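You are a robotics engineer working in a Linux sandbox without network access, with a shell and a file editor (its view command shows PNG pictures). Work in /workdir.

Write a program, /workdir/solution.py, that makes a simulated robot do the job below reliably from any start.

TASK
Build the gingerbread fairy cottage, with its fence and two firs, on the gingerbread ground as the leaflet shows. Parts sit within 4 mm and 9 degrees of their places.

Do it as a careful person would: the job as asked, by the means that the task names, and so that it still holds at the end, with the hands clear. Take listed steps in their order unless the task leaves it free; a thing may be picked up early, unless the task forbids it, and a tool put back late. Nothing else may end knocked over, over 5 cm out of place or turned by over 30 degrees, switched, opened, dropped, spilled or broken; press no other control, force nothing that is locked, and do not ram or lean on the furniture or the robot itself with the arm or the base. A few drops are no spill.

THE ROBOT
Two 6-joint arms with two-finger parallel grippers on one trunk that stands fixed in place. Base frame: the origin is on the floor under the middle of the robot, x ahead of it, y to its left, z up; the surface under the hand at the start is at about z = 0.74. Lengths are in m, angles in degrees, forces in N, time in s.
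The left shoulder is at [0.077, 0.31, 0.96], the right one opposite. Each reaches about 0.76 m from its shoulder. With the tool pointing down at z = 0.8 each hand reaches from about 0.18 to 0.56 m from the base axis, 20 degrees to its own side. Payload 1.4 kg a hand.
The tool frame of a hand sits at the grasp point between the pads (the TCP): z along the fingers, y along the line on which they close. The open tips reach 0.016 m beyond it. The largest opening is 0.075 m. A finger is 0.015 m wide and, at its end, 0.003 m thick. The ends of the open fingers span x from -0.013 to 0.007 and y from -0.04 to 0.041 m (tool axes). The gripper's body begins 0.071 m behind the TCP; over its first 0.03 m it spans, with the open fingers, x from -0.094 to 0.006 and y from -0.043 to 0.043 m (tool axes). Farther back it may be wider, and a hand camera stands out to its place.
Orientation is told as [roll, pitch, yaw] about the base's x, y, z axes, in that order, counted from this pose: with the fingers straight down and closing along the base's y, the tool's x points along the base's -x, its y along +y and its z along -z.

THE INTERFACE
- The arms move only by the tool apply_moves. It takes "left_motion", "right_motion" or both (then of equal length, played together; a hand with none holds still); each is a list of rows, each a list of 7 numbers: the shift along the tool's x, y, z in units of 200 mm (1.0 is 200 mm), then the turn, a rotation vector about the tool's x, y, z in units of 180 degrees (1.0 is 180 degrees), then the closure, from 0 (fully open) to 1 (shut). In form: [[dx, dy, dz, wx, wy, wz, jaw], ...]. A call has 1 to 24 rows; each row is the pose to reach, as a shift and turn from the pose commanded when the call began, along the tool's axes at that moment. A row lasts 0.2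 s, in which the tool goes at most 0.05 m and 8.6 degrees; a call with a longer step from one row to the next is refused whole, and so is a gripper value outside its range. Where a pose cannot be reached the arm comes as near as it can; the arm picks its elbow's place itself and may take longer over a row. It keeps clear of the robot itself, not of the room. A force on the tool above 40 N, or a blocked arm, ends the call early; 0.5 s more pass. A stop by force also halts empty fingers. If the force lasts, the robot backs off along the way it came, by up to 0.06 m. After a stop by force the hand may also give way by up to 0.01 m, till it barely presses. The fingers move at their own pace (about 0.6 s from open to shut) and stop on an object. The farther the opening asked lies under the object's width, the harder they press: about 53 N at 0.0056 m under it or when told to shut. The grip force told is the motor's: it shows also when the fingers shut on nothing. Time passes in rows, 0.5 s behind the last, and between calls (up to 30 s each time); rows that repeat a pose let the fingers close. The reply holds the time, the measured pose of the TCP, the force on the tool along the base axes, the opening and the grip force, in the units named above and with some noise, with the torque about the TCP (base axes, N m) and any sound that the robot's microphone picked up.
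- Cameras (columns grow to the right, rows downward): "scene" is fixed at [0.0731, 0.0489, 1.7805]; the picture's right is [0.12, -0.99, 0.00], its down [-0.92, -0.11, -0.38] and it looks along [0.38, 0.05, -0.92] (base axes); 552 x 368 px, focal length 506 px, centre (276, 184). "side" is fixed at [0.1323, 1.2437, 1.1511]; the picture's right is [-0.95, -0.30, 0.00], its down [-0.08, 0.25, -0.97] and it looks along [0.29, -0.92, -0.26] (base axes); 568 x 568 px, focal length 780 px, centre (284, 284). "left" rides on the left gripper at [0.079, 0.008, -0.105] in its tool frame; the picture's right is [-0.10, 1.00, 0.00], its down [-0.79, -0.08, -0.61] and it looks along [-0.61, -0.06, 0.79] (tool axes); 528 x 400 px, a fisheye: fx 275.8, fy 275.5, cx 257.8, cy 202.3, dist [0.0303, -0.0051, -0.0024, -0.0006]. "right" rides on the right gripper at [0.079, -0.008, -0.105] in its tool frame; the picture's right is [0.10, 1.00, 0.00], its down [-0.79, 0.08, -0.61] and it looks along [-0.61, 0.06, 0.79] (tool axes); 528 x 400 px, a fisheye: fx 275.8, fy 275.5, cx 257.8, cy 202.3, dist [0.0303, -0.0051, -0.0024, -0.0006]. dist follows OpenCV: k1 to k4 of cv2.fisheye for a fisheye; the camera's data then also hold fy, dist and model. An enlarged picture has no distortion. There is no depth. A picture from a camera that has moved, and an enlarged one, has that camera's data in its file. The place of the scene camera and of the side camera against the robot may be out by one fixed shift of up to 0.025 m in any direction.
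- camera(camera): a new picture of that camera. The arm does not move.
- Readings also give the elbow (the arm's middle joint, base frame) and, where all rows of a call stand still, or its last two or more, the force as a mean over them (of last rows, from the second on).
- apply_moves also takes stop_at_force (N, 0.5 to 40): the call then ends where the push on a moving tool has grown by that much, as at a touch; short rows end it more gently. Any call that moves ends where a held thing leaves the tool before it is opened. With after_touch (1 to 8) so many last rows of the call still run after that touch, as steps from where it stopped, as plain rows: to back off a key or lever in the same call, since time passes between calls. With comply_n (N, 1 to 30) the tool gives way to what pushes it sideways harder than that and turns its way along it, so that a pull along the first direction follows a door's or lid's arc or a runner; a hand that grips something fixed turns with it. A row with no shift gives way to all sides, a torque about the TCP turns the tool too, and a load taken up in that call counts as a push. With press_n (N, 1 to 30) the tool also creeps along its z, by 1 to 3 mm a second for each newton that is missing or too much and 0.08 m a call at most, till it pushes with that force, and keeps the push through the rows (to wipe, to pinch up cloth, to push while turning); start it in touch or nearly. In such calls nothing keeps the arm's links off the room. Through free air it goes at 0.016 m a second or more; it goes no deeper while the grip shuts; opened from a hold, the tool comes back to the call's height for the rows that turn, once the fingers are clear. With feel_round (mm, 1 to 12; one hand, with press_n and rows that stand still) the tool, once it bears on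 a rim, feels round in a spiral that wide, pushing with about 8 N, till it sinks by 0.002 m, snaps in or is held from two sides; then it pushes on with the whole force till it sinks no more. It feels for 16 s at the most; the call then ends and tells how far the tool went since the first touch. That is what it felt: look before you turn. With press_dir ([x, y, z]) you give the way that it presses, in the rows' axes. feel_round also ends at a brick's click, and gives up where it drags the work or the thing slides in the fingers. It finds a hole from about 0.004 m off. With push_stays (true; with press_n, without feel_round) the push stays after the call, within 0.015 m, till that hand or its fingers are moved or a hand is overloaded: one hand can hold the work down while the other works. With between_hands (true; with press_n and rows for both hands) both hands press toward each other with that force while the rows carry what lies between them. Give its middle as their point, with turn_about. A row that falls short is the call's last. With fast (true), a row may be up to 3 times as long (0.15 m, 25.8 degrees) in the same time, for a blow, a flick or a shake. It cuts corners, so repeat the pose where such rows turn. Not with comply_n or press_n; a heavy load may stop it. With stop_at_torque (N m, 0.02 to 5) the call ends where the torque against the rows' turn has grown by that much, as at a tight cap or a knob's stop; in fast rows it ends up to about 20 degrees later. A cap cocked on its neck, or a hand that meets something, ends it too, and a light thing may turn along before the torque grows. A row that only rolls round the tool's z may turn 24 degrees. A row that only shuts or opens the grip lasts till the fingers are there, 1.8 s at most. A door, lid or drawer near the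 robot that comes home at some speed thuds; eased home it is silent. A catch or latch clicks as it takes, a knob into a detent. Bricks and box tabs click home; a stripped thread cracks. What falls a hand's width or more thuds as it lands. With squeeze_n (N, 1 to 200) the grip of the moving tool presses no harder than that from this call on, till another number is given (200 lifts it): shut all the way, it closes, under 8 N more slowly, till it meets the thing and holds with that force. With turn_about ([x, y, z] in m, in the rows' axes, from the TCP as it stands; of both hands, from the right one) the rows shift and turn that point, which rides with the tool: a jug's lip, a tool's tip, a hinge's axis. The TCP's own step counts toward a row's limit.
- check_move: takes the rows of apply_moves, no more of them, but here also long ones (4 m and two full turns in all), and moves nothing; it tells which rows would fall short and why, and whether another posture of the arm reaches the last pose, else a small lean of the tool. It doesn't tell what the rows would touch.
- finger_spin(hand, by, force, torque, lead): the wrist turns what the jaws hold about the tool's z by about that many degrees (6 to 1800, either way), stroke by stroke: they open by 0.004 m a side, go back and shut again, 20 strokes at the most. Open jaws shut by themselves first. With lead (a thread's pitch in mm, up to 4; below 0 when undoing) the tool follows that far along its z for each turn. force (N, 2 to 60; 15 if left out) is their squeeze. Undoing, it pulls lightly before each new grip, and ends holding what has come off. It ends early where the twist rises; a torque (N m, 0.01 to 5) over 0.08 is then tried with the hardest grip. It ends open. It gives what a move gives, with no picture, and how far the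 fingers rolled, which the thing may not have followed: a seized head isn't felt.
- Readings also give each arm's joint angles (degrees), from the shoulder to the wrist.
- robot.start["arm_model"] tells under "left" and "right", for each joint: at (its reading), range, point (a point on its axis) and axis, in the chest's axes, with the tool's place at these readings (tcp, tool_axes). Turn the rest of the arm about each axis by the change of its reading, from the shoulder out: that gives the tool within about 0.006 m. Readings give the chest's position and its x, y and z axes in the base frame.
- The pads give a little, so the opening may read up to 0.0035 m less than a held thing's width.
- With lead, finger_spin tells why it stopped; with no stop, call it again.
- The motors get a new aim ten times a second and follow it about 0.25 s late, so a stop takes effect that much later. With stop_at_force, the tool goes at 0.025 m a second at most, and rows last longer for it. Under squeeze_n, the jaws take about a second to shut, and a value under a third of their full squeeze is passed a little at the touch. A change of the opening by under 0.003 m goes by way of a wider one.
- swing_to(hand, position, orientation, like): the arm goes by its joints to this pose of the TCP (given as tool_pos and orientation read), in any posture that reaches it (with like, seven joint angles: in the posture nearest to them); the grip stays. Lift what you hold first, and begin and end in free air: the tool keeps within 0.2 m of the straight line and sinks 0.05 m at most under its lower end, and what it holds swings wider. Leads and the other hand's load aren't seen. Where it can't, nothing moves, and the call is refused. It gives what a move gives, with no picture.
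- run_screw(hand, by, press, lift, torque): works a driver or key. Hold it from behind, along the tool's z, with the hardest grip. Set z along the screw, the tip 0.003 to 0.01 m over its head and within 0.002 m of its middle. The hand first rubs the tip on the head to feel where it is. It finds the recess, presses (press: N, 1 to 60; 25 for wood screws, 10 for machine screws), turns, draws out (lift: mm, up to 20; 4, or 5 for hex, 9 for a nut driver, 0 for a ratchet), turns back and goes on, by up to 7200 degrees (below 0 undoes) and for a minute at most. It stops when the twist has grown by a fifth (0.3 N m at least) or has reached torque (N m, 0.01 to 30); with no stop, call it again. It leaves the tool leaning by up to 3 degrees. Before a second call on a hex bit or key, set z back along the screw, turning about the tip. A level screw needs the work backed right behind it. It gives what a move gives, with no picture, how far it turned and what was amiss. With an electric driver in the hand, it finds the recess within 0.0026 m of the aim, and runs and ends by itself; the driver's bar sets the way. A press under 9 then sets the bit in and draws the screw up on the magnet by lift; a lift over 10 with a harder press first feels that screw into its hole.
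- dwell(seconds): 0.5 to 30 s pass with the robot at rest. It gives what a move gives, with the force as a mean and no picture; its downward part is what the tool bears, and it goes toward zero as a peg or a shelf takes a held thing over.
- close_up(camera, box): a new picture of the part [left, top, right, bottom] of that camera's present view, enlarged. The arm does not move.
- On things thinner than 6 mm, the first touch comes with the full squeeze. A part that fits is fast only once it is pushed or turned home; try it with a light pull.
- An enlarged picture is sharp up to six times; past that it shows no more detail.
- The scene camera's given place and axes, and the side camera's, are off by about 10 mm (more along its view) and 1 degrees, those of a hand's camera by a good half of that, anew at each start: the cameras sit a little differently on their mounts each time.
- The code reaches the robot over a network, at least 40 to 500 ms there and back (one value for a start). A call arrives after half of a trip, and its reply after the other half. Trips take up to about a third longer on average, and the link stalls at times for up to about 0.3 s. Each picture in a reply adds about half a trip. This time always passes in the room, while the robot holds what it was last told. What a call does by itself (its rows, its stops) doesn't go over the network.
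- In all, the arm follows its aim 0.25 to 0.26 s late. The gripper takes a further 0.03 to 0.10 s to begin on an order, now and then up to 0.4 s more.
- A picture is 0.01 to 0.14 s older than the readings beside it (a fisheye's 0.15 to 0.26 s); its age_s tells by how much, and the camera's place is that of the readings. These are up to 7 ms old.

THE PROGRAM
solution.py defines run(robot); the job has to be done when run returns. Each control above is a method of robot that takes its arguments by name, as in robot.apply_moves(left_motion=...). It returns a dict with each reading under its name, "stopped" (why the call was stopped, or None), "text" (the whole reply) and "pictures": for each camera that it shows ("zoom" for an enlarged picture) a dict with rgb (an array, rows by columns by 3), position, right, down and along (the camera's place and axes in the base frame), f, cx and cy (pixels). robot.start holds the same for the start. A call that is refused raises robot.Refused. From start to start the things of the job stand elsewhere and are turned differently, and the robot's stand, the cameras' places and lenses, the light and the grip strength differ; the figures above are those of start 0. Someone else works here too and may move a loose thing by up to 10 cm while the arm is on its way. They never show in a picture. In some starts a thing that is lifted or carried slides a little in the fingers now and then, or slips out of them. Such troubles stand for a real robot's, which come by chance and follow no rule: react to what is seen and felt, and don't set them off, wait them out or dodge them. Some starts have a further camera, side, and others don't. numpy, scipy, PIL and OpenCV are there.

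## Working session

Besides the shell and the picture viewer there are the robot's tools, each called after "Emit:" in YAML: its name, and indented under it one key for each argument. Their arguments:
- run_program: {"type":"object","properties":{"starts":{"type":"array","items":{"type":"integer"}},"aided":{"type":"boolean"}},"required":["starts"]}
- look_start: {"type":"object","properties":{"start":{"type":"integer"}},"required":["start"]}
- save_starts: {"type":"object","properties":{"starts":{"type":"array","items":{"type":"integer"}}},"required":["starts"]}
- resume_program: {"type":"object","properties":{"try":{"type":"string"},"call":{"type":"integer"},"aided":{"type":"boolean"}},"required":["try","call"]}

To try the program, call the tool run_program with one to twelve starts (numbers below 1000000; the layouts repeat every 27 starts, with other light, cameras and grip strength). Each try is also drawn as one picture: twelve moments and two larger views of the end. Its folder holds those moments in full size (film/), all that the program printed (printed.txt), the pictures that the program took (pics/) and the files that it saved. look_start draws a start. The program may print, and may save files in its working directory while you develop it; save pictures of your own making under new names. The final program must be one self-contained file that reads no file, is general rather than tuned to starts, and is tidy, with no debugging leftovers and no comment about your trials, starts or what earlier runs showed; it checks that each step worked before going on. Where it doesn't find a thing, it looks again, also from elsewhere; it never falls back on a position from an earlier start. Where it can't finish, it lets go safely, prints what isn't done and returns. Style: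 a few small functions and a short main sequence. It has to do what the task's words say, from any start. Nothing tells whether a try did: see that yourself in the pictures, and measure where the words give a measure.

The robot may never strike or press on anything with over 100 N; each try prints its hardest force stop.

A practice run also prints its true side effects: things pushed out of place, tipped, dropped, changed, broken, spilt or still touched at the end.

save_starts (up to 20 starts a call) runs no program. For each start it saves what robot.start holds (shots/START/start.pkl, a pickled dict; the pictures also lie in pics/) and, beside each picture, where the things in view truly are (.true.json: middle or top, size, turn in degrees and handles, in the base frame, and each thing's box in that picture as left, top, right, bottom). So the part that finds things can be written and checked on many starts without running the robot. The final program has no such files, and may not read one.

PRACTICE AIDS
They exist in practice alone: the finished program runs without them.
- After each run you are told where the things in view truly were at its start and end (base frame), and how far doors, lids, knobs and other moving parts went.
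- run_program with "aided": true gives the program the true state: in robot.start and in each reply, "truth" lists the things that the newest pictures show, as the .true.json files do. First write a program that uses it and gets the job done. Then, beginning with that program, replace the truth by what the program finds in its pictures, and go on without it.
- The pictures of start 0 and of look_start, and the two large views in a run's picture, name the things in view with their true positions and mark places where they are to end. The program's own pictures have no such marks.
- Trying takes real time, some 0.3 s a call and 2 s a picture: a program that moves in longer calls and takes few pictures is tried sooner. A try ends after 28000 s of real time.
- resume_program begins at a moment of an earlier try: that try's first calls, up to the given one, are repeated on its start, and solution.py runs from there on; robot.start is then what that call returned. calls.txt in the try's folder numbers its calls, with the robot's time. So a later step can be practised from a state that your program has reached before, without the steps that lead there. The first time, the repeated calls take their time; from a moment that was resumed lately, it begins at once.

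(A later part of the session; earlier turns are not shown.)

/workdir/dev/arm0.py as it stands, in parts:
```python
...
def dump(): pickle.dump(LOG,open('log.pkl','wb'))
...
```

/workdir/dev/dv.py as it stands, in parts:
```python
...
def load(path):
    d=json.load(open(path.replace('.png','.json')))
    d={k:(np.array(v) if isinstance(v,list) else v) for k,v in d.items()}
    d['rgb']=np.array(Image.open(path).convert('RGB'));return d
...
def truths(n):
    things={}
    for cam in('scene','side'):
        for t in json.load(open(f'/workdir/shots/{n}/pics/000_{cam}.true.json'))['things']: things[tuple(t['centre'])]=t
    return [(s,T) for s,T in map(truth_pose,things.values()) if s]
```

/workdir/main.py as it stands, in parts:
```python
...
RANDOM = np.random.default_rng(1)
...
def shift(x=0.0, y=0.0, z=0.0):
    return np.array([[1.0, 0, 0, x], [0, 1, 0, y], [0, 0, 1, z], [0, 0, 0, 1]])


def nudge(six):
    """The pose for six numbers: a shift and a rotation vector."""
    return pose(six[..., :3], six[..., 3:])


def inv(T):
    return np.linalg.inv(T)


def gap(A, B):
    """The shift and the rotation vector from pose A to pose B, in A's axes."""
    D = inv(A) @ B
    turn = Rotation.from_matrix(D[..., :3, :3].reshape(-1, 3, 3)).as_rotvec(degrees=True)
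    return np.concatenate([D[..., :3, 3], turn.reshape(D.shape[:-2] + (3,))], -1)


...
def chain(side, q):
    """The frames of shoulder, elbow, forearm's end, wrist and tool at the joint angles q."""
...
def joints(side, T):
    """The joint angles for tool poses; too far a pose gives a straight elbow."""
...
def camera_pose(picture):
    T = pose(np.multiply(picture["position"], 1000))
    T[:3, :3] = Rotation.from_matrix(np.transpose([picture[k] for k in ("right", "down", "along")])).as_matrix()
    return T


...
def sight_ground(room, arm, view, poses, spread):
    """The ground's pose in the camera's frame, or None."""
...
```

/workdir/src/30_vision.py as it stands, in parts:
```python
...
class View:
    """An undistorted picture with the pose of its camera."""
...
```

```bash
cd /workdir/dev; cat > t5.py <<'E'
from dv import *
D=[]
for n in (6,8):
    L=pickle.load(open(f'../runs/006_start{n}/log.pkl','rb'));G=truths(n)[0][1]
    for h,side in(('left',1),('right',-1)):
        S=[]
        for e in L:
            if e[0]=='pic' and e[1]==h:
                p=e[3]
                T=e[4].copy();T[:3,3]*=1e3
                if 'dist' in p:
                    K=np.array([[p['f'],0,p['cx']],[0,p['fy'],p['cy']],[0,0,1]]);K2=np.array([[300,0,400],[0,300,300],[0,0,1.]])
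                    p=dict(p,rgb=cv2.fisheye.undistortImage(np.uint8(p['rgb']),K,np.array(p['dist']),Knew=K2,new_size=(800,600)),f=300,cx=400,cy=300)
                v=View(p,camera_pose(p));told=inv(T)@v.T
                seen=sight_ground(None,None,v,G@nudge(RANDOM.normal(size=(8000,6))*(20,20,10,2,2,3)),np.array([6,6,10,2,2,3]))
                if seen is not None: S.append((joints(side,T),seen))
        print(n,h,len(S));D.append((n,side,told,G,S))
for n in (1,6,7,10):
    cal,_=pickle.load(open(f'../runs/009_start{n}/cal.pkl','rb'));G=truths(n)[0][1]
    for h,side in(('left',1),('right',-1)):
        D.append((n,side,cal[h][2],G,cal[h][3]))
pickle.dump(D,open('cal2.pkl','wb'))
E
python3 t5.py; cat > t6.py <<'E'
from dv import *
D=pickle.load(open('cal2.pkl','rb'))
def model(side,q,told,x):
    T=chain(side,q+x[:6])[-1]
    B=shift(60,300*side,960)
    T=B@nudge(x[12:18])@inv(B)@T
    return T@told@nudge(x[6:12])
for name,free in (('offs+mount',range(12)),('+base shift',range(15)),('+base all',[*range(17)])):
  print(name)
  for n,side,told,G,S in D:
    q,seen=map(np.array,zip(*S));free=list(free)
    sig=np.array([2,2,2,4,4,4,8,8,10,1,1,1,20,20,20,2,2,2])[free]
    def f(y):
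        x=np.zeros(18);x[free]=y
        return np.r_[(gap(G,model(side,q,told,x)@seen)/([.7]*3+[.15]*3)).ravel(),y/sig]
    r=least_squares(f,np.zeros(len(free)),loss='soft_l1',f_scale=2);e=f(r.x)[:-len(free)].reshape(-1,6)
    print(' ',n,side,len(q),np.sqrt((e[:,:3]**2).mean()).round(2)*.7,np.sqrt((e[:,3:]**2).mean()).round(2)*.15,r.x.round(1))
E
python3 t6.py | sed 's/0000000[0-9]*//g;s/9999999[0-9]*//g'
```

```text
6 left 16
6 right 16
8 left 16
8 right 16
offs+mount
  6 1 16 2.387 0.27 [ -1.2  -0.6   1.7  -1.2  -1.9   4.6   2.2   0.6 -13.5   0.    0.6   0.1]
  6 -1 16 4.641 0.4034 [  2.3  -2.3   5.5  -9.2   0.7  -1.1  -3.6   4.2 -21.9  -0.6   0.1   0.2]
  8 1 16 0.986 0.1425 [ -0.1   0.6  -0.7   1.2   0.8   0.3  -5.9  -1.1 -10.5  -0.6  -0.2   0. ]
  8 -1 16 0.993 0.219 [ 0.5 -0.4  1.4 -2.1 -0.1 -3.   5.4  4.7  4.7 -0.7 -0.3 -0.7]
  1 1 6 1.176 0.230 [-0.2  0.3 -1.   2.   0.3 -0.9  4.6 -1.3  2.8  0.2  0.  -0.1]
  1 -1 6 1.238 0.2115 [ 0.8  0.   0.1 -0.3  2.2  0.5  2.5 -0.9 -2.4  0.1  0.1  0. ]
  6 1 6 1.456 0.170 [ -1.1  -0.4   1.7  -1.4  -1.9   4.7   1.9   0.5 -17.1   0.    0.7   0.1]
  6 -1 6 4.955 0.8564 [  1.8  -2.    3.4  -7.1   0.1  -1.6  -2.3   3.7 -19.3  -0.3  -0.1  -0.1]
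  7 1 6 3.527 0.4395 [-1.6  1.5 -2.8  6.6 -0.7  0.   0.7 -4.6 16.2  0.1 -0.2 -0.2]
  7 -1 6 1.379 0.230 [-0.7  0.1  0.4  0.3 -1.2  2.2  4.7 -2.1  5.8 -0.6 -0.3 -0.2]
  10 1 6 0.97 0.276 [ 1.5 -0.  -0.5  0.3  3.9 -2.4  3.4 -2.6 -2.1  0.1 -0.2 -0.1]
  10 -1 6 4.018 0.195 [-0.  -2.2  3.5 -4.7 -0.8  5.7  3.1  7.4  1.9 -0.1  0.1  0.3]
+base shift
  6 1 16 1.89 0.224 [ -0.3   0.1  -0.1  -0.3  -1.9   5.4   2.5  -0.8 -11.8   0.    0.7   0.    0.    8.6  -0.8]
  6 -1 16 2.009 0.1995 [ -0.2   0.6  -0.5  -6.3  -0.   -3.2  -4.2  -2.7 -11.8  -0.4   0.1   0.  -29.3  -0.6   4.4]
  8 1 16 0.868 0.1425 [  0.    0.2  -0.2   1.2   0.8   0.3  -5.8  -0.5 -12.   -0.7  -0.3   0.    2.7  -0.4  -1.9]
  8 -1 16 0.671 0.1845 [-0.2  0.7 -0.2 -1.5 -0.3 -3.6  5.6  3.3  6.2 -0.7 -0.2 -0.7 -7.8  1.5  2.4]
  1 1 6 0.644 0.198 [-0.3 -0.1 -0.1  1.6  0.3 -1.   5.1 -0.2 -0.9  0.2  0.1 -0.1  4.2 -3.3 -0.3]
  1 -1 6 1.001 0.21 [ 0.4  0.4 -0.1 -0.5  2.   0.2  2.7 -2.6  0.1  0.1  0.1 -0.1 -5.  -0.4  3.7]
  6 1 6 0.875 0.147 [ -0.9   0.    0.1  -0.4  -2.    4.9   1.7  -1.5 -12.7   0.1   0.7   0.1  -2.9   4.9  -0.9]
  6 -1 6 1.04 0.1755 [ -0.3   0.6   0.4  -7.2  -0.3  -3.2  -3.7  -1.1  -8.8  -0.   -0.1  -0.2 -31.   -1.5   8.1]
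  7 1 6 0.511 0.153 [-0.6 -0.  -0.   5.8 -0.5  1.  -0.5  2.1  5.5  0.2 -0.2 -0.2 20.7  1.3 -3.2]
  7 -1 6 1.022 0.2235 [-0.7  0.6  0.3  0.  -1.2  2.2  4.2 -3.7  9.2 -0.6 -0.3 -0.2 -2.4 -3.9  4.2]
  10 1 6 0.902 0.258 [ 1.2 -0.2 -0.5  0.5  3.8 -2.6  3.2 -1.8 -3.   0.1 -0.1 -0.   0.3 -3.1 -1.6]
  10 -1 6 0.868 0.113 [ -0.5   0.1  -0.7  -3.   -1.    5.4   2.8   5.   11.   -0.1   0.    0.3 -19.1  -4.2  -1.5]
+base all
  6 1 16 1.89 0.213 [ -0.2   0.5  -0.3  -0.1  -2.1   5.6   2.8  -0.7 -12.2  -0.    0.7  -0.    0.3   9.7  -1.7   0.1  -0.4]
  6 -1 16 1.945 0.174 [ -0.1   0.5  -0.6  -6.1  -0.6  -2.9  -4.7  -1.9 -12.4  -0.4   0.    0.  -28.1  -1.    2.4  -0.5  -0.5]
  8 1 16 0.671 0.1215 [  0.3   0.6  -0.3   1.3   0.4   0.7  -5.2  -0.2 -12.5  -0.7  -0.2  -0.    3.8   1.5  -2.9   0.3  -0.6]
  8 -1 16 0.552 0.18 [-0.1  0.7 -0.2 -1.5 -0.7 -3.4  5.2  3.2  6.4 -0.7 -0.3 -0.7 -7.   0.4  2.  -0.3 -0.4]
  1 1 6 0.595 0.135 [-0.3  0.6 -0.2  1.5  0.2 -0.9  5.4  0.3 -2.   0.1  0.  -0.1  4.1 -2.9 -1.8 -0.  -0.6]
  1 -1 6 0.833 0.122 [ 0.8  0.9 -0.1 -0.6  1.8  0.8  2.4 -1.8 -0.8  0.   0.1  0.  -2.5 -2.7  2.2 -0.3 -0.8]
  6 1 6 0.616 0.132 [ -0.6   0.2   0.1  -0.5  -2.2   5.3   2.6  -1.6 -11.6   0.    0.7   0.   -2.    7.7  -0.2   0.3  -0.4]
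  6 -1 6 0.693 0.084 [  0.    0.7   0.2  -7.   -0.6  -2.7  -4.6  -1.1  -9.9  -0.1  -0.1  -0.  -29.1  -2.7   5.6  -0.4  -0.7]
  7 1 6 0.440 0.096 [-0.4  0.4 -0.   5.7 -0.6  1.2 -0.2  2.5  4.4  0.2 -0.2 -0.2 21.3  2.2 -4.9  0.  -0.5]
  7 -1 6 0.616 0.135 [-0.3  0.9  0.3 -0.2 -1.4  2.9  3.2 -3.7  8.  -0.6 -0.1 -0.  -0.3 -5.4  3.1 -0.4 -0.8]
  10 1 6 0.804 0.198 [ 1.   0.6 -0.6  0.6  3.9 -2.8  2.2 -1.2 -3.7 -0.   0.   0.1 -1.  -5.  -4.4 -0.7 -0.7]
  10 -1 6 0.854 0.0885 [ -0.4   0.   -0.6  -3.1  -1.2   5.6   2.5   5.1  11.3  -0.1   0.1   0.3 -18.7  -4.8  -0.9  -0.3  -0.1]
```

```bash
cd /workdir && wc -l src/*.py dev/*.py && cat build.sh
```

```text
   87 src/10_geometry.py
  118 src/20_shapes.py
   22 src/25_parts.py
  194 src/30_vision.py
  155 src/40_arm.py
  122 src/50_room.py
  118 src/60_look.py
   52 dev/arm0.py
   16 dev/cal1.py
   32 dev/cal2.py
    1 dev/cal3.py
   58 dev/dv.py
   65 dev/exp1.py
   10 dev/faces.py
   27 dev/fake.py
   47 dev/gfit.py
   47 dev/kin.py
   27 dev/reach.py
   26 dev/rec.py
   17 dev/t1.py
   16 dev/t2.py
   22 dev/t3.py
   12 dev/t4.py
   22 dev/t5.py
   17 dev/t6.py
   35 dev/util.py
 1365 total
#!/bin/bash
# build.sh [dev appendix...] : main.py = src/*.py ; solution.py = main.py (+ appendix)
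cd /workdir; cat src/*.py > main.py
if [ "$1" = none ]; then exit; fi
cat main.py $@ > solution.py
```

```bash
cd /workdir && cat src/00*.py src/10_geometry.py src/20_shapes.py src/25_parts.py src/30_vision.py
```

```text
"""Builds the gingerbread fairy cottage in the order of its leaflet.

Every part is found and measured by fitting its outline and icing to pictures of the hand cameras.
One hand carries a part while the other watches it go into its place.
Lengths are in mm and angles in degrees; a pose is a 4 x 4 matrix, or a stack of them.
"""
import cv2
import numpy as np
from scipy.ndimage import gaussian_filter1d
from scipy.optimize import least_squares
from scipy.spatial.transform import Rotation

X, Y, Z = np.eye(3)
TABLE, RACKED, LAWN = 740.0, 746.0, 762.0  # heights: table, foot of a racked plate, top of the ground
RANDOM = np.random.default_rng(1)


class Trouble(Exception):
    """A step did not work."""


# ---------------------------------------------------------------- poses

def pose(origin=(0, 0, 0), turn=(0, 0, 0)):
    """The pose with this origin and this rotation vector."""
    origin, turn = np.broadcast_arrays(np.asarray(origin, float), np.asarray(turn, float))
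    T = np.zeros(origin.shape[:-1] + (4, 4))
    axes = Rotation.from_rotvec(np.radians(turn).reshape(-1, 3)).as_matrix()
    T[..., :3, :3] = axes.reshape(origin.shape + (3,))
    T[..., :3, 3] = origin
    T[..., 3, 3] = 1
    return T


def spin(axis, angle):
    """The pose turned about X, Y or Z."""
    angle = np.radians(angle)
    i, j = (axis.argmax() + 1) % 3, (axis.argmax() + 2) % 3
    T = np.zeros(np.shape(angle) + (4, 4)) + np.eye(4)
    T[..., i, i] = T[..., j, j] = np.cos(angle)
    T[..., j, i], T[..., i, j] = np.sin(angle), -np.sin(angle)
    return T


def shift(x=0.0, y=0.0, z=0.0):
    return np.array([[1.0, 0, 0, x], [0, 1, 0, y], [0, 0, 1, z], [0, 0, 0, 1]])


def nudge(six):
    """The pose for six numbers: a shift and a rotation vector."""
    return pose(six[..., :3], six[..., 3:])


def inv(T):
    return np.linalg.inv(T)


def gap(A, B):
    """The shift and the rotation vector from pose A to pose B, in A's axes."""
    D = inv(A) @ B
    turn = Rotation.from_matrix(D[..., :3, :3].reshape(-1, 3, 3)).as_rotvec(degrees=True)
    return np.concatenate([D[..., :3, 3], turn.reshape(D.shape[:-2] + (3,))], -1)


def put(T, points):
    """Points of the frame T, in the frame that T is told in."""
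    return points @ np.swapaxes(T[..., :3, :3], -1, -2) + T[..., None, :3, 3]


def norm(v):
    return np.sqrt(np.einsum("...i,...i", v, v))


def unit(v):
    return v / (norm(v)[..., None] + 1e-12)


def grid(*axes):
    """All combinations of the axes' values, one to a row."""
    return np.stack(np.meshgrid(*axes, indexing="ij"), -1).reshape(-1, len(axes))


def thin(rows, count):
    """At most about count of the rows, evenly spread."""
    return rows[::max(1, round(len(rows) / count))]


# ---------------------------------------------------------------- shapes

def along(line, step):
    """Points spread along a polyline, with the direction of the line at each."""
    line = np.asarray(line, float)
    points, ways = [], []
    for a, b in zip(line, line[1:]):
        count = max(1, round(norm(b - a) / step))
        points += [a + (b - a) * (k + 0.5) / count for k in range(count)]
        ways += [unit(b - a)] * count
    return np.array(points), np.array(ways)


def lifted(flat, z):
    return np.c_[flat, np.full(len(flat), z)]


class Prism:
    """A counter-clockwise outline in x and y, with clockwise holes, that fills z from low to high."""

    def __init__(self, colour, outline, holes=(), low=-3.5, high=3.5):
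        self.colour, self.low, self.high = colour, low, high
        self.loops = [np.array(loop, float) for loop in (outline, *holes)]
        self.corner = self.loops[0].min(0) - 30
        size = (self.loops[0].max(0) + 30 - self.corner) * 2
        inside = np.zeros(size[::-1].astype(int), np.uint8)
        cv2.fillPoly(inside, [np.int32((loop - self.corner) * 32) for loop in self.loops], 1, shift=4)
        self.field = (cv2.distanceTransform(1 - inside, cv2.DIST_L2, 5)
                      - cv2.distanceTransform(inside, cv2.DIST_L2, 5)) / 2

    def rim(self, points):
        """How far the points lie outside the outline, seen along z."""
        cell = ((points[..., :2] - self.corner) * 2 + 0.5).astype(np.int32)
        rows, columns = self.field.shape
        return self.field[cell[..., 1].clip(0, rows - 1), cell[..., 0].clip(0, columns - 1)]

    def distance(self, points):
        return np.maximum(self.rim(points), np.maximum(self.low - points[..., 2], points[..., 2] - self.high))

    def edges(self, step):
        """Points on the edges: for each its place, the edge's direction and the normals of its two faces."""
        rows = []
        for loop in self.loops:
            points, ways = along([*loop, loop[0]], step)
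            ways = lifted(ways, 0)
            for z, face in (self.low, -Z), (self.high, Z):
                rows.append(np.stack([lifted(points, z), ways, np.cross(ways, Z), face + 0 * ways], 1))
            sides = np.cross(lifted(unit(np.roll(loop, -1, 0) - loop), 0), Z)
            if self.high - self.low > 10:
                for z in np.arange(self.low + step / 2, self.high, step):
                    rows.append(np.stack([lifted(loop, z), Z + 0 * sides, sides, np.roll(sides, 1, 0)], 1))
        return np.concatenate(rows)

    def faces(self, step):
        """Points spread over the inside of both faces."""
        low, high = self.loops[0].min(0), self.loops[0].max(0)
        flat = grid(*[np.arange(a + (b - a) % step / 2, b, step) for a, b in zip(low, high)])
        flat = flat[self.rim(flat) < -2]
        return np.r_[lifted(flat, self.low), lifted(flat, self.high)]


def probes(groups):
    """Rows of a point and what a picture earns there for the first material, the second and icing."""
    groups = [(thin(points, 60), earns) for points, earns in groups]
    return np.float32([[*point, *np.divide(earns, len(points))] for points, earns in groups for point in points])


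class Shape:
    """Prisms, with lines of icing on the faces of the first."""

    def __init__(self, name, prisms, icing=(), step=3.0, ink=1):
        self.name, self.prisms, self.ink, body = name, prisms, ink, prisms[0]
        self.edges = [prism.edges(step) for prism in prisms]
        self.icing = np.zeros((0, 3, 3))  # place, direction, normal of the face
        for line in icing:
            points, ways = along(line, step)
            for z, face in (body.low, -Z), (body.high, Z):
                rows = [lifted(points, z) + BEAD * face, lifted(ways, 0), np.tile(face, (len(points), 1))]
                self.icing = np.r_[self.icing, np.stack(rows, 1)]
        self.cloud = np.concatenate([e[:, 0] for e in self.edges] + [prism.faces(8) for prism in prisms])
        self.middle = (self.cloud.min(0) + self.cloud.max(0)) / 2
        self.radius = norm(self.cloud - self.middle).max()
        self.probes = self.face_probes() if len(self.icing) else None

    def face_probes(self):
        body = self.prisms[0]
        face, icing = (points[points[:, 2] > body.high - 1] for points in (body.faces(4), self.icing[:, 0]))
        plain = face[norm(face[:, None] - icing).min(1) > 4]
        edges = self.edges[0][self.edges[0][:, 3, 2] > 0.5]
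        around = edges[:, 0] + 7 * edges[:, 2]
        groups = [(plain, (1, 0, -1)), (icing, (0, 0, 1.5)), (around[body.rim(around) > 5], (-0.4, 0, 0))]
        return probes(groups + [(prism.faces(3), (0, 0.5, 0)) for prism in self.prisms[1:]])

    def distance(self, points):
        return np.min([prism.distance(points) for prism in self.prisms], 0)


def mirrored(*half):
    """The whole outline for its right half."""
    return [*half, *[(-x, y) for x, y in half[::-1] if x]]


def arc(x, y, radius, start, end, pieces):
    angles = np.radians(np.linspace(start, end, pieces + 1))
    return [(x + radius * np.cos(a), y + radius * np.sin(a)) for a in angles]


def frame(x, y, half_x, half_y):
    return [(x + a * half_x, y + b * half_y) for a, b in ((1, -1), (1, 1), (-1, 1), (-1, -1), (1, -1))]


def scallops(left, right, y, count, sag):
    """A line that hangs in bows between two ends."""
    t = np.linspace(0, count, 4 * count + 1)
    return np.c_[left + (right - left) * t / count, y - sag * np.abs(np.sin(np.pi * t))]


BEAD = 0.4  # height of an icing line's middle over its face
GABLE = mirrored((58, 0), (58, 32), (78, 62), (72, 70), (65, 65), (45.5, 86), (45.5, 42), (36.5, 42), (36.5, 93), (35, 95), (0, 130))
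GABLE_ICING = [[(-33, 91), (0, 124), (33, 91)], scallops(-30, 30, 86, 4, 6)]
DOORWAY_GABLE = Shape("doorway gable", [Prism("ginger", GABLE, [[(16, 14), (-16, 14), *arc(0, 47, 16, 180, 0, 6)]])],
                      GABLE_ICING + [[(18, 12), (-18, 12), *arc(0, 47, 18, 180, 0, 6), (18, 12)]])
WINDOW_GABLE = Shape("window gable", [Prism("ginger", GABLE, [arc(0, 52, 13, 360, 30, 11)])],
                     GABLE_ICING + [arc(0, 52, 15, 0, 360, 12)])
WALL = Shape("wall", [Prism("ginger", mirrored((33.5, 0), (35.5, 2), (35.5, 30), (44.5, 30), (44.5, 2), (46.5, 0), (58, 0), (58, 60)))],
             [frame(0, 32.5, 14, 12.5), [(0, 20), (0, 45)], [(-14, 32.5), (14, 32.5)], scallops(-32, 32, 56, 4, 5)])
DOOR = Shape("door", [Prism("red", [(-15, 0), (15, 0), *arc(0, 43, 15, 0, 180, 6)])],
             [[(-10, 16), (10, 16), *arc(0, 43, 10, 0, 180, 6), (-10, 16)]])
FENCE = Shape("fence", [Prism("ginger", mirrored((45, 0), (45, 41), (36, 50), (27, 41), (18, 50), (9, 41), (0, 50)))],
              [[(x, 15), (x, 41)] for x in range(-36, 37, 18)] + [[(-42, 31), (42, 31)]])
FORK = Shape("forked fir", [Prism("fir", mirrored((24, 0), (24, 12), (36, 12), (20, 42), (28, 42), (14, 66), (20, 66), (9, 84), (4.5, 84), (4.5, 48)))],
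             [scallops(s * 9, s * 27, 25, 2, 5) for s in (1, -1)])
POINT = Shape("pointed fir", [Prism("fir", mirrored((4.5, 36), (4.5, 2), (6.5, 0), (36, 0), (20, 30), (28, 30), (14, 56), (20, 56), (0, 92)))],
              [scallops(s * 9, s * 27, 13, 2, 5) for s in (1, -1)])
RINGS = [(-55, 65, 61, 6), (-55, -15, 61, 6), (-76, -41, 6, 18), (0, -80, 48, 6), (95, 52, 27, 6), (98, -45, 27, 6)]
GROUND = Shape("ground", [Prism("lawn", frame(0, 0, 150, 100)[:4], low=-18, high=0)], [frame(*ring) for ring in RINGS], step=4)
ROOF = Shape("roof", [Prism("cocoa", frame(0, 0, 46, 60)[:4]), Prism("red", arc(0, 0, 8.5, 0, 345, 23), low=3.5, high=21.5)], [[(-40, -40), (40, 40)]])
ROLL = Shape("roll", [Prism("wafer", arc(0, 0, 6.5, 0, 345, 23), low=-60, high=60)])


# ---------------------------------------------------------------- measuring in pictures

# log(red / green) and log(green / blue) of each material under neutral light
COLOURS = dict(ginger=(0.61, 0.62), red=(1.4, 0.1), fir=(-0.53, 0.75), lawn=(-0.1, 0.56),
               cocoa=(0.64, 0.22), wafer=(0.22, 0.58))


class View:
    """An undistorted picture with the pose of its camera."""

    def __init__(self, picture, T, cast=(0, 0), blockers=()):
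        self.T, self.f, self.centre = T, float(picture["f"]), np.float32([picture["cx"], picture["cy"]])
        self.blockers = blockers
        rgb = cv2.GaussianBlur(np.float32(picture["rgb"]), (0, 0), 0.8)
        red, green, blue = cv2.split(np.log(rgb + 3))
        self.layers = cv2.merge([red - green, green - blue, green / 2, np.log(rgb[..., 2] + 30)])
        self.layers[..., :2] -= cast

    def pixels(self, seen):
        """Where points of the camera's frame show."""
        return self.centre + self.f * seen[..., :2] / np.maximum(seen[..., 2:], 1)


def sample(image, pixels):
    pixels = np.float32(pixels)
    return cv2.remap(image, pixels[..., 0], pixels[..., 1], cv2.INTER_LINEAR)


def likeness(layers, colour):
    """From 0 to 1, how well a colour matches a material."""
    wanted = np.float32(COLOURS[colour])
    off = norm(layers[..., :2] - wanted) / (0.08 + 0.2 * norm(wanted))
    return 1 / (1 + off ** 4)


def in_sight(eye, points, blockers):
    """Which points no blocker hides. A blocker is a shape with its pose."""
    free = np.ones(len(points), bool)
    for shape, T in blockers:
        local = put(inv(T), np.r_[points, [eye]])
        start, way, length = local[:-1], unit(local[-1] - local[:-1]), norm(local[-1] - local[:-1]) - 35
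        nearest = np.einsum("ni,ni->n", shape.middle - start, way)
        near = np.nonzero(free & (norm(start + nearest[:, None] * way - shape.middle) < shape.radius))[0]
        steps = (nearest[near, None] + np.arange(-shape.radius, shape.radius, 5)).clip(3, length[near, None])
        free[near] = shape.distance(start[near, None] + steps[..., None] * way[near, None]).min(1) > -1
    return free


def features(shape, T, eye, blockers, every=1):
    """The icing and the outlines that show from the eye: (is icing, colour, rows of place, direction, outward)."""
    local = put(inv(T), eye[None])[0]
    facing = np.einsum("ni,ni->n", shape.icing[:, 2], unit(local - shape.icing[:, 0]))
    groups = [(True, shape.prisms[0].colour, shape.icing[facing > 0.2][::every])]
    for prism, edges in zip(shape.prisms, shape.edges):
        outline = edges[np.einsum("nki,ni->nk", edges[:, 2:], local - edges[:, 0]).prod(1) < 0][::every]
        groups.append((False, prism.colour, np.concatenate([outline[:, :2], outline[:, 2:].sum(1, keepdims=True)], 1)))
    free = in_sight(eye, put(T, np.concatenate([rows[:, 0] for _, _, rows in groups])), blockers)
    shares = np.split(free, np.cumsum([len(rows) for _, _, rows in groups]))
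    return [(icing, colour, rows[share]) for (icing, colour, rows), share in zip(groups, shares) if share.any()]


def insight(shape, T, eye, blockers):
    """What a picture from the eye would tell about a pose, as an information matrix."""
    total, local = np.zeros((6, 6)), put(inv(T), eye[None])[0]
    for icing, _, rows in features(shape, T, eye, blockers, every=4):
        across = unit(np.cross(rows[:, 1], local - rows[:, 0]))
        J = np.c_[across, np.cross(rows[:, 0] - shape.middle, across) / shape.radius]
        total += J.T @ J * (1 if icing else 0.4)
    return total * 300 / norm(local - shape.middle)


def trace(view, T, icing, colour, rows, reach):
    """Seeks each feature across its line, up to reach from where it should show.

    Gives rows of the place on the shape, the line's normal in the picture and the pixel found,
    and how many features lie in the picture at all.
    """
    seen = inv(view.T) @ T
    place = put(seen, rows[:, 0])
    pixel, ahead, outward = (view.pixels(place + step) for step in
                             (0, rows[:, 1] @ seen[:3, :3].T, rows[:, 2] @ seen[:3, :3].T))
    normal = unit(ahead - pixel) @ np.array([[0, 1], [-1, 0]])
    normal *= np.where(np.einsum("ni,ni->n", normal, outward - pixel) < 0, -1, 1)[:, None]
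    shown = np.all((pixel > 4) & (pixel < np.array(view.layers.shape[1::-1]) - 5), 1)
    if not shown.any():
        return np.zeros((0, 7)), 0
    rows, pixel, normal = rows[shown], pixel[shown], normal[shown]
    step = max(0.25 * view.f / np.median(place[:, 2]), 0.4)  # pixels for a quarter of a mm
    span = 8 if icing else 5
    count = round(4 * reach) + span
    offsets = np.arange(-count, count + 1) * step
    profile = sample(view.layers, pixel[:, None] + offsets[:, None] * normal[:, None])
    match = likeness(profile, colour)
    before, here, after = np.s_[:, :-2 * span], np.s_[:, span:-span], np.s_[:, 2 * span:]
    if icing:
        bright = gaussian_filter1d(profile[..., 3], 2, axis=1)
        gate = (bright[here] - np.maximum(bright[before], bright[after])) * np.maximum(match[before], match[after]) / 0.3
        strength = bright[here]
    else:
        strength = norm(gaussian_filter1d(profile[..., :3], 1.5, axis=1, order=1))[here]
        gate = match[before] - match[after]
    peak = (strength[:, 1:-1] >= strength[:, :-2]) & (strength[:, 1:-1] > strength[:, 2:]) & (gate[:, 1:-1] > 0.3)
    offsets = offsets[span:-span]
    merit = peak * np.minimum(gate[:, 1:-1], 1) * (2 - np.abs(offsets[1:-1]) / offsets[-1])
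    found = np.nonzero(peak.any(1))[0]
    best = merit[found].argmax(1) + 1
    a, b, c = (strength[found, best + k] for k in (-1, 0, 1))
    offset = offsets[best] + step * 0.5 * (a - c) / (a - 2 * b + c)
    return np.c_[rows[found, 0], normal[found], pixel[found] + offset[:, None] * normal[found]], len(rows)


def misses(view, T, traced):
    """By how many mm the traced features miss, and how that changes with the thing's pose and the camera's."""
    seen = inv(view.T) @ T
    place, normal = put(seen, traced[:, :3]), traced[:, 3:5]
    miss = np.einsum("ni,ni->n", view.pixels(place) - traced[:, 5:], normal) * place[:, 2] / view.f
    slope = np.c_[normal, -np.einsum("ni,ni->n", normal, place[:, :2]) / place[:, 2]]
    own = slope @ seen[:3, :3]
    return miss, np.c_[own, np.radians(np.cross(traced[:, :3], own))], -np.c_[slope, np.radians(np.cross(place, slope))]


def fit(things, views, doubt=(1, 1, 1, 0.2, 0.2, 0.2), reaches=(5, 4, 3, 2, 1.5, 1, 1)):
    """Adjusts things and cameras together until the shapes lie on the pictures.

    things: for each its shape, its presumed pose and how far that may be off (six numbers, own axes);
    doubt tells the same of the cameras. Gives the poses, and the share of each thing's features that agree.
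    """
    shapes = [shape for shape, _, _ in things]
    presumed = np.array([T for _, T, _ in things] + [view.T for view in views])
    weights = 1 / np.square(np.concatenate([off for _, _, off in things] + [doubt] * len(views)))
    poses = presumed.copy()
    groups = [(k, len(things) + j, group) for k, shape in enumerate(shapes) for j, view in enumerate(views)
              for group in features(shape, poses[k], view.T[:3, 3], [*zip(shapes, poses), *view.blockers])]
    for reach in reaches:
        traces = [(k, j, *trace(views[j - len(things)], poses[k], *group, reach)) for k, j, group in groups]
        for _ in range(3):
            H, g = np.diag(weights), weights * gap(presumed, poses).ravel()
            agree, shown = np.zeros(len(things)), np.full(len(things), 20.0)
            for k, j, traced, count in traces:
                miss, *slopes = misses(views[j - len(things)], poses[k], traced)
                J, at = np.hstack(slopes), np.r_[6 * k:6 * k + 6, 6 * j:6 * j + 6]
                weighted = J.T * (2 / (1 + (miss / (0.35 * reach)) ** 2) ** 2)
                H[np.ix_(at, at)] += weighted @ J
                g[at] += weighted @ miss
                agree[k] += np.sum(np.abs(miss) < 0.6)
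                shown[k] += count
            poses = poses @ nudge(-np.linalg.solve(H, g).reshape(-1, 6))
            for view, T in zip(views, poses[len(things):]):
                view.T = T
    return poses[:len(things)], agree / shown


# ---------------------------------------------------------------- seeking in pictures

def hints(view, shape, blur):
    """Maps of a picture for a shape's probes: its material, icing, and its second material."""
    scale = view.f / max(view.T[2, 3] - TABLE, 200) / 1.2  # pixels to the mm, roughly
    bright = view.layers[..., 3]
    size = 2 * round(2 * scale) + 3
    lines = cv2.morphologyEx(bright * shape.ink, cv2.MORPH_TOPHAT, np.ones((size, size), np.uint8))
    maps = [likeness(view.layers, prism.colour) for prism in (shape.prisms[0], shape.prisms[-1])]
    maps[0] = cv2.morphologyEx(maps[0], cv2.MORPH_CLOSE, np.ones((size, size), np.uint8))
    maps.append((lines / 0.35).clip(0, 1) * maps[0])
    return cv2.GaussianBlur(cv2.merge(maps), (0, 0), blur * scale)


def rating(shape, poses, views, maps, every):
    """How well the shape's probes, in each of the poses, match the pictures."""
    points, weights = shape.probes[::every, :3], shape.probes[::every, 3:] * every
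    total = np.zeros(len(poses))
    for view, image in zip(views, maps):
        for first in range(0, len(poses), 2000):
            seen = np.float32(inv(view.T) @ poses[first:first + 2000])
            seen[np.einsum("ni,ni->n", seen[:, :3, 2], seen[:, :3, 3]) > 0, :, 2] *= -1  # the face towards the camera
            found = sample(image, view.pixels(put(seen, points)))
            total[first:first + 2000] += found.reshape(len(seen), -1) @ weights.ravel()
    return total / len(views)


def seek(shape, poses, spread, views):
    """The best few poses that can be bred from the given ones, varied by spread along their own axes."""
    for blur, rounds in (3, ((7, 1500, 0), (2, 200, 1), (2, 100, 0.6))), (1, ((1, 60, 0.5), (1, 30, 0.3), (1, 6, 0.15))):
        maps = [hints(view, shape, blur) for view in views]
        for every, keep, scale in rounds:
            if scale:
                changes = nudge(RANDOM.normal(size=(1500 // len(poses) + 1, len(poses), 6)) * spread * scale)
                poses = np.r_[poses, (poses @ changes).reshape(-1, 4, 4)]
            poses = poses[np.argsort(-rating(shape, poses, views, maps, every))]
            cells = np.round(put(poses, shape.middle[None])[:, 0] / 12)
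            _, firsts = np.unique(cells, axis=0, return_index=True)
            poses = poses[np.union1d(np.sort(firsts)[:keep // 2], np.arange(min(keep // 2, len(poses))))]
    return poses

cat: 'src/00*.py': No such file or directory
```

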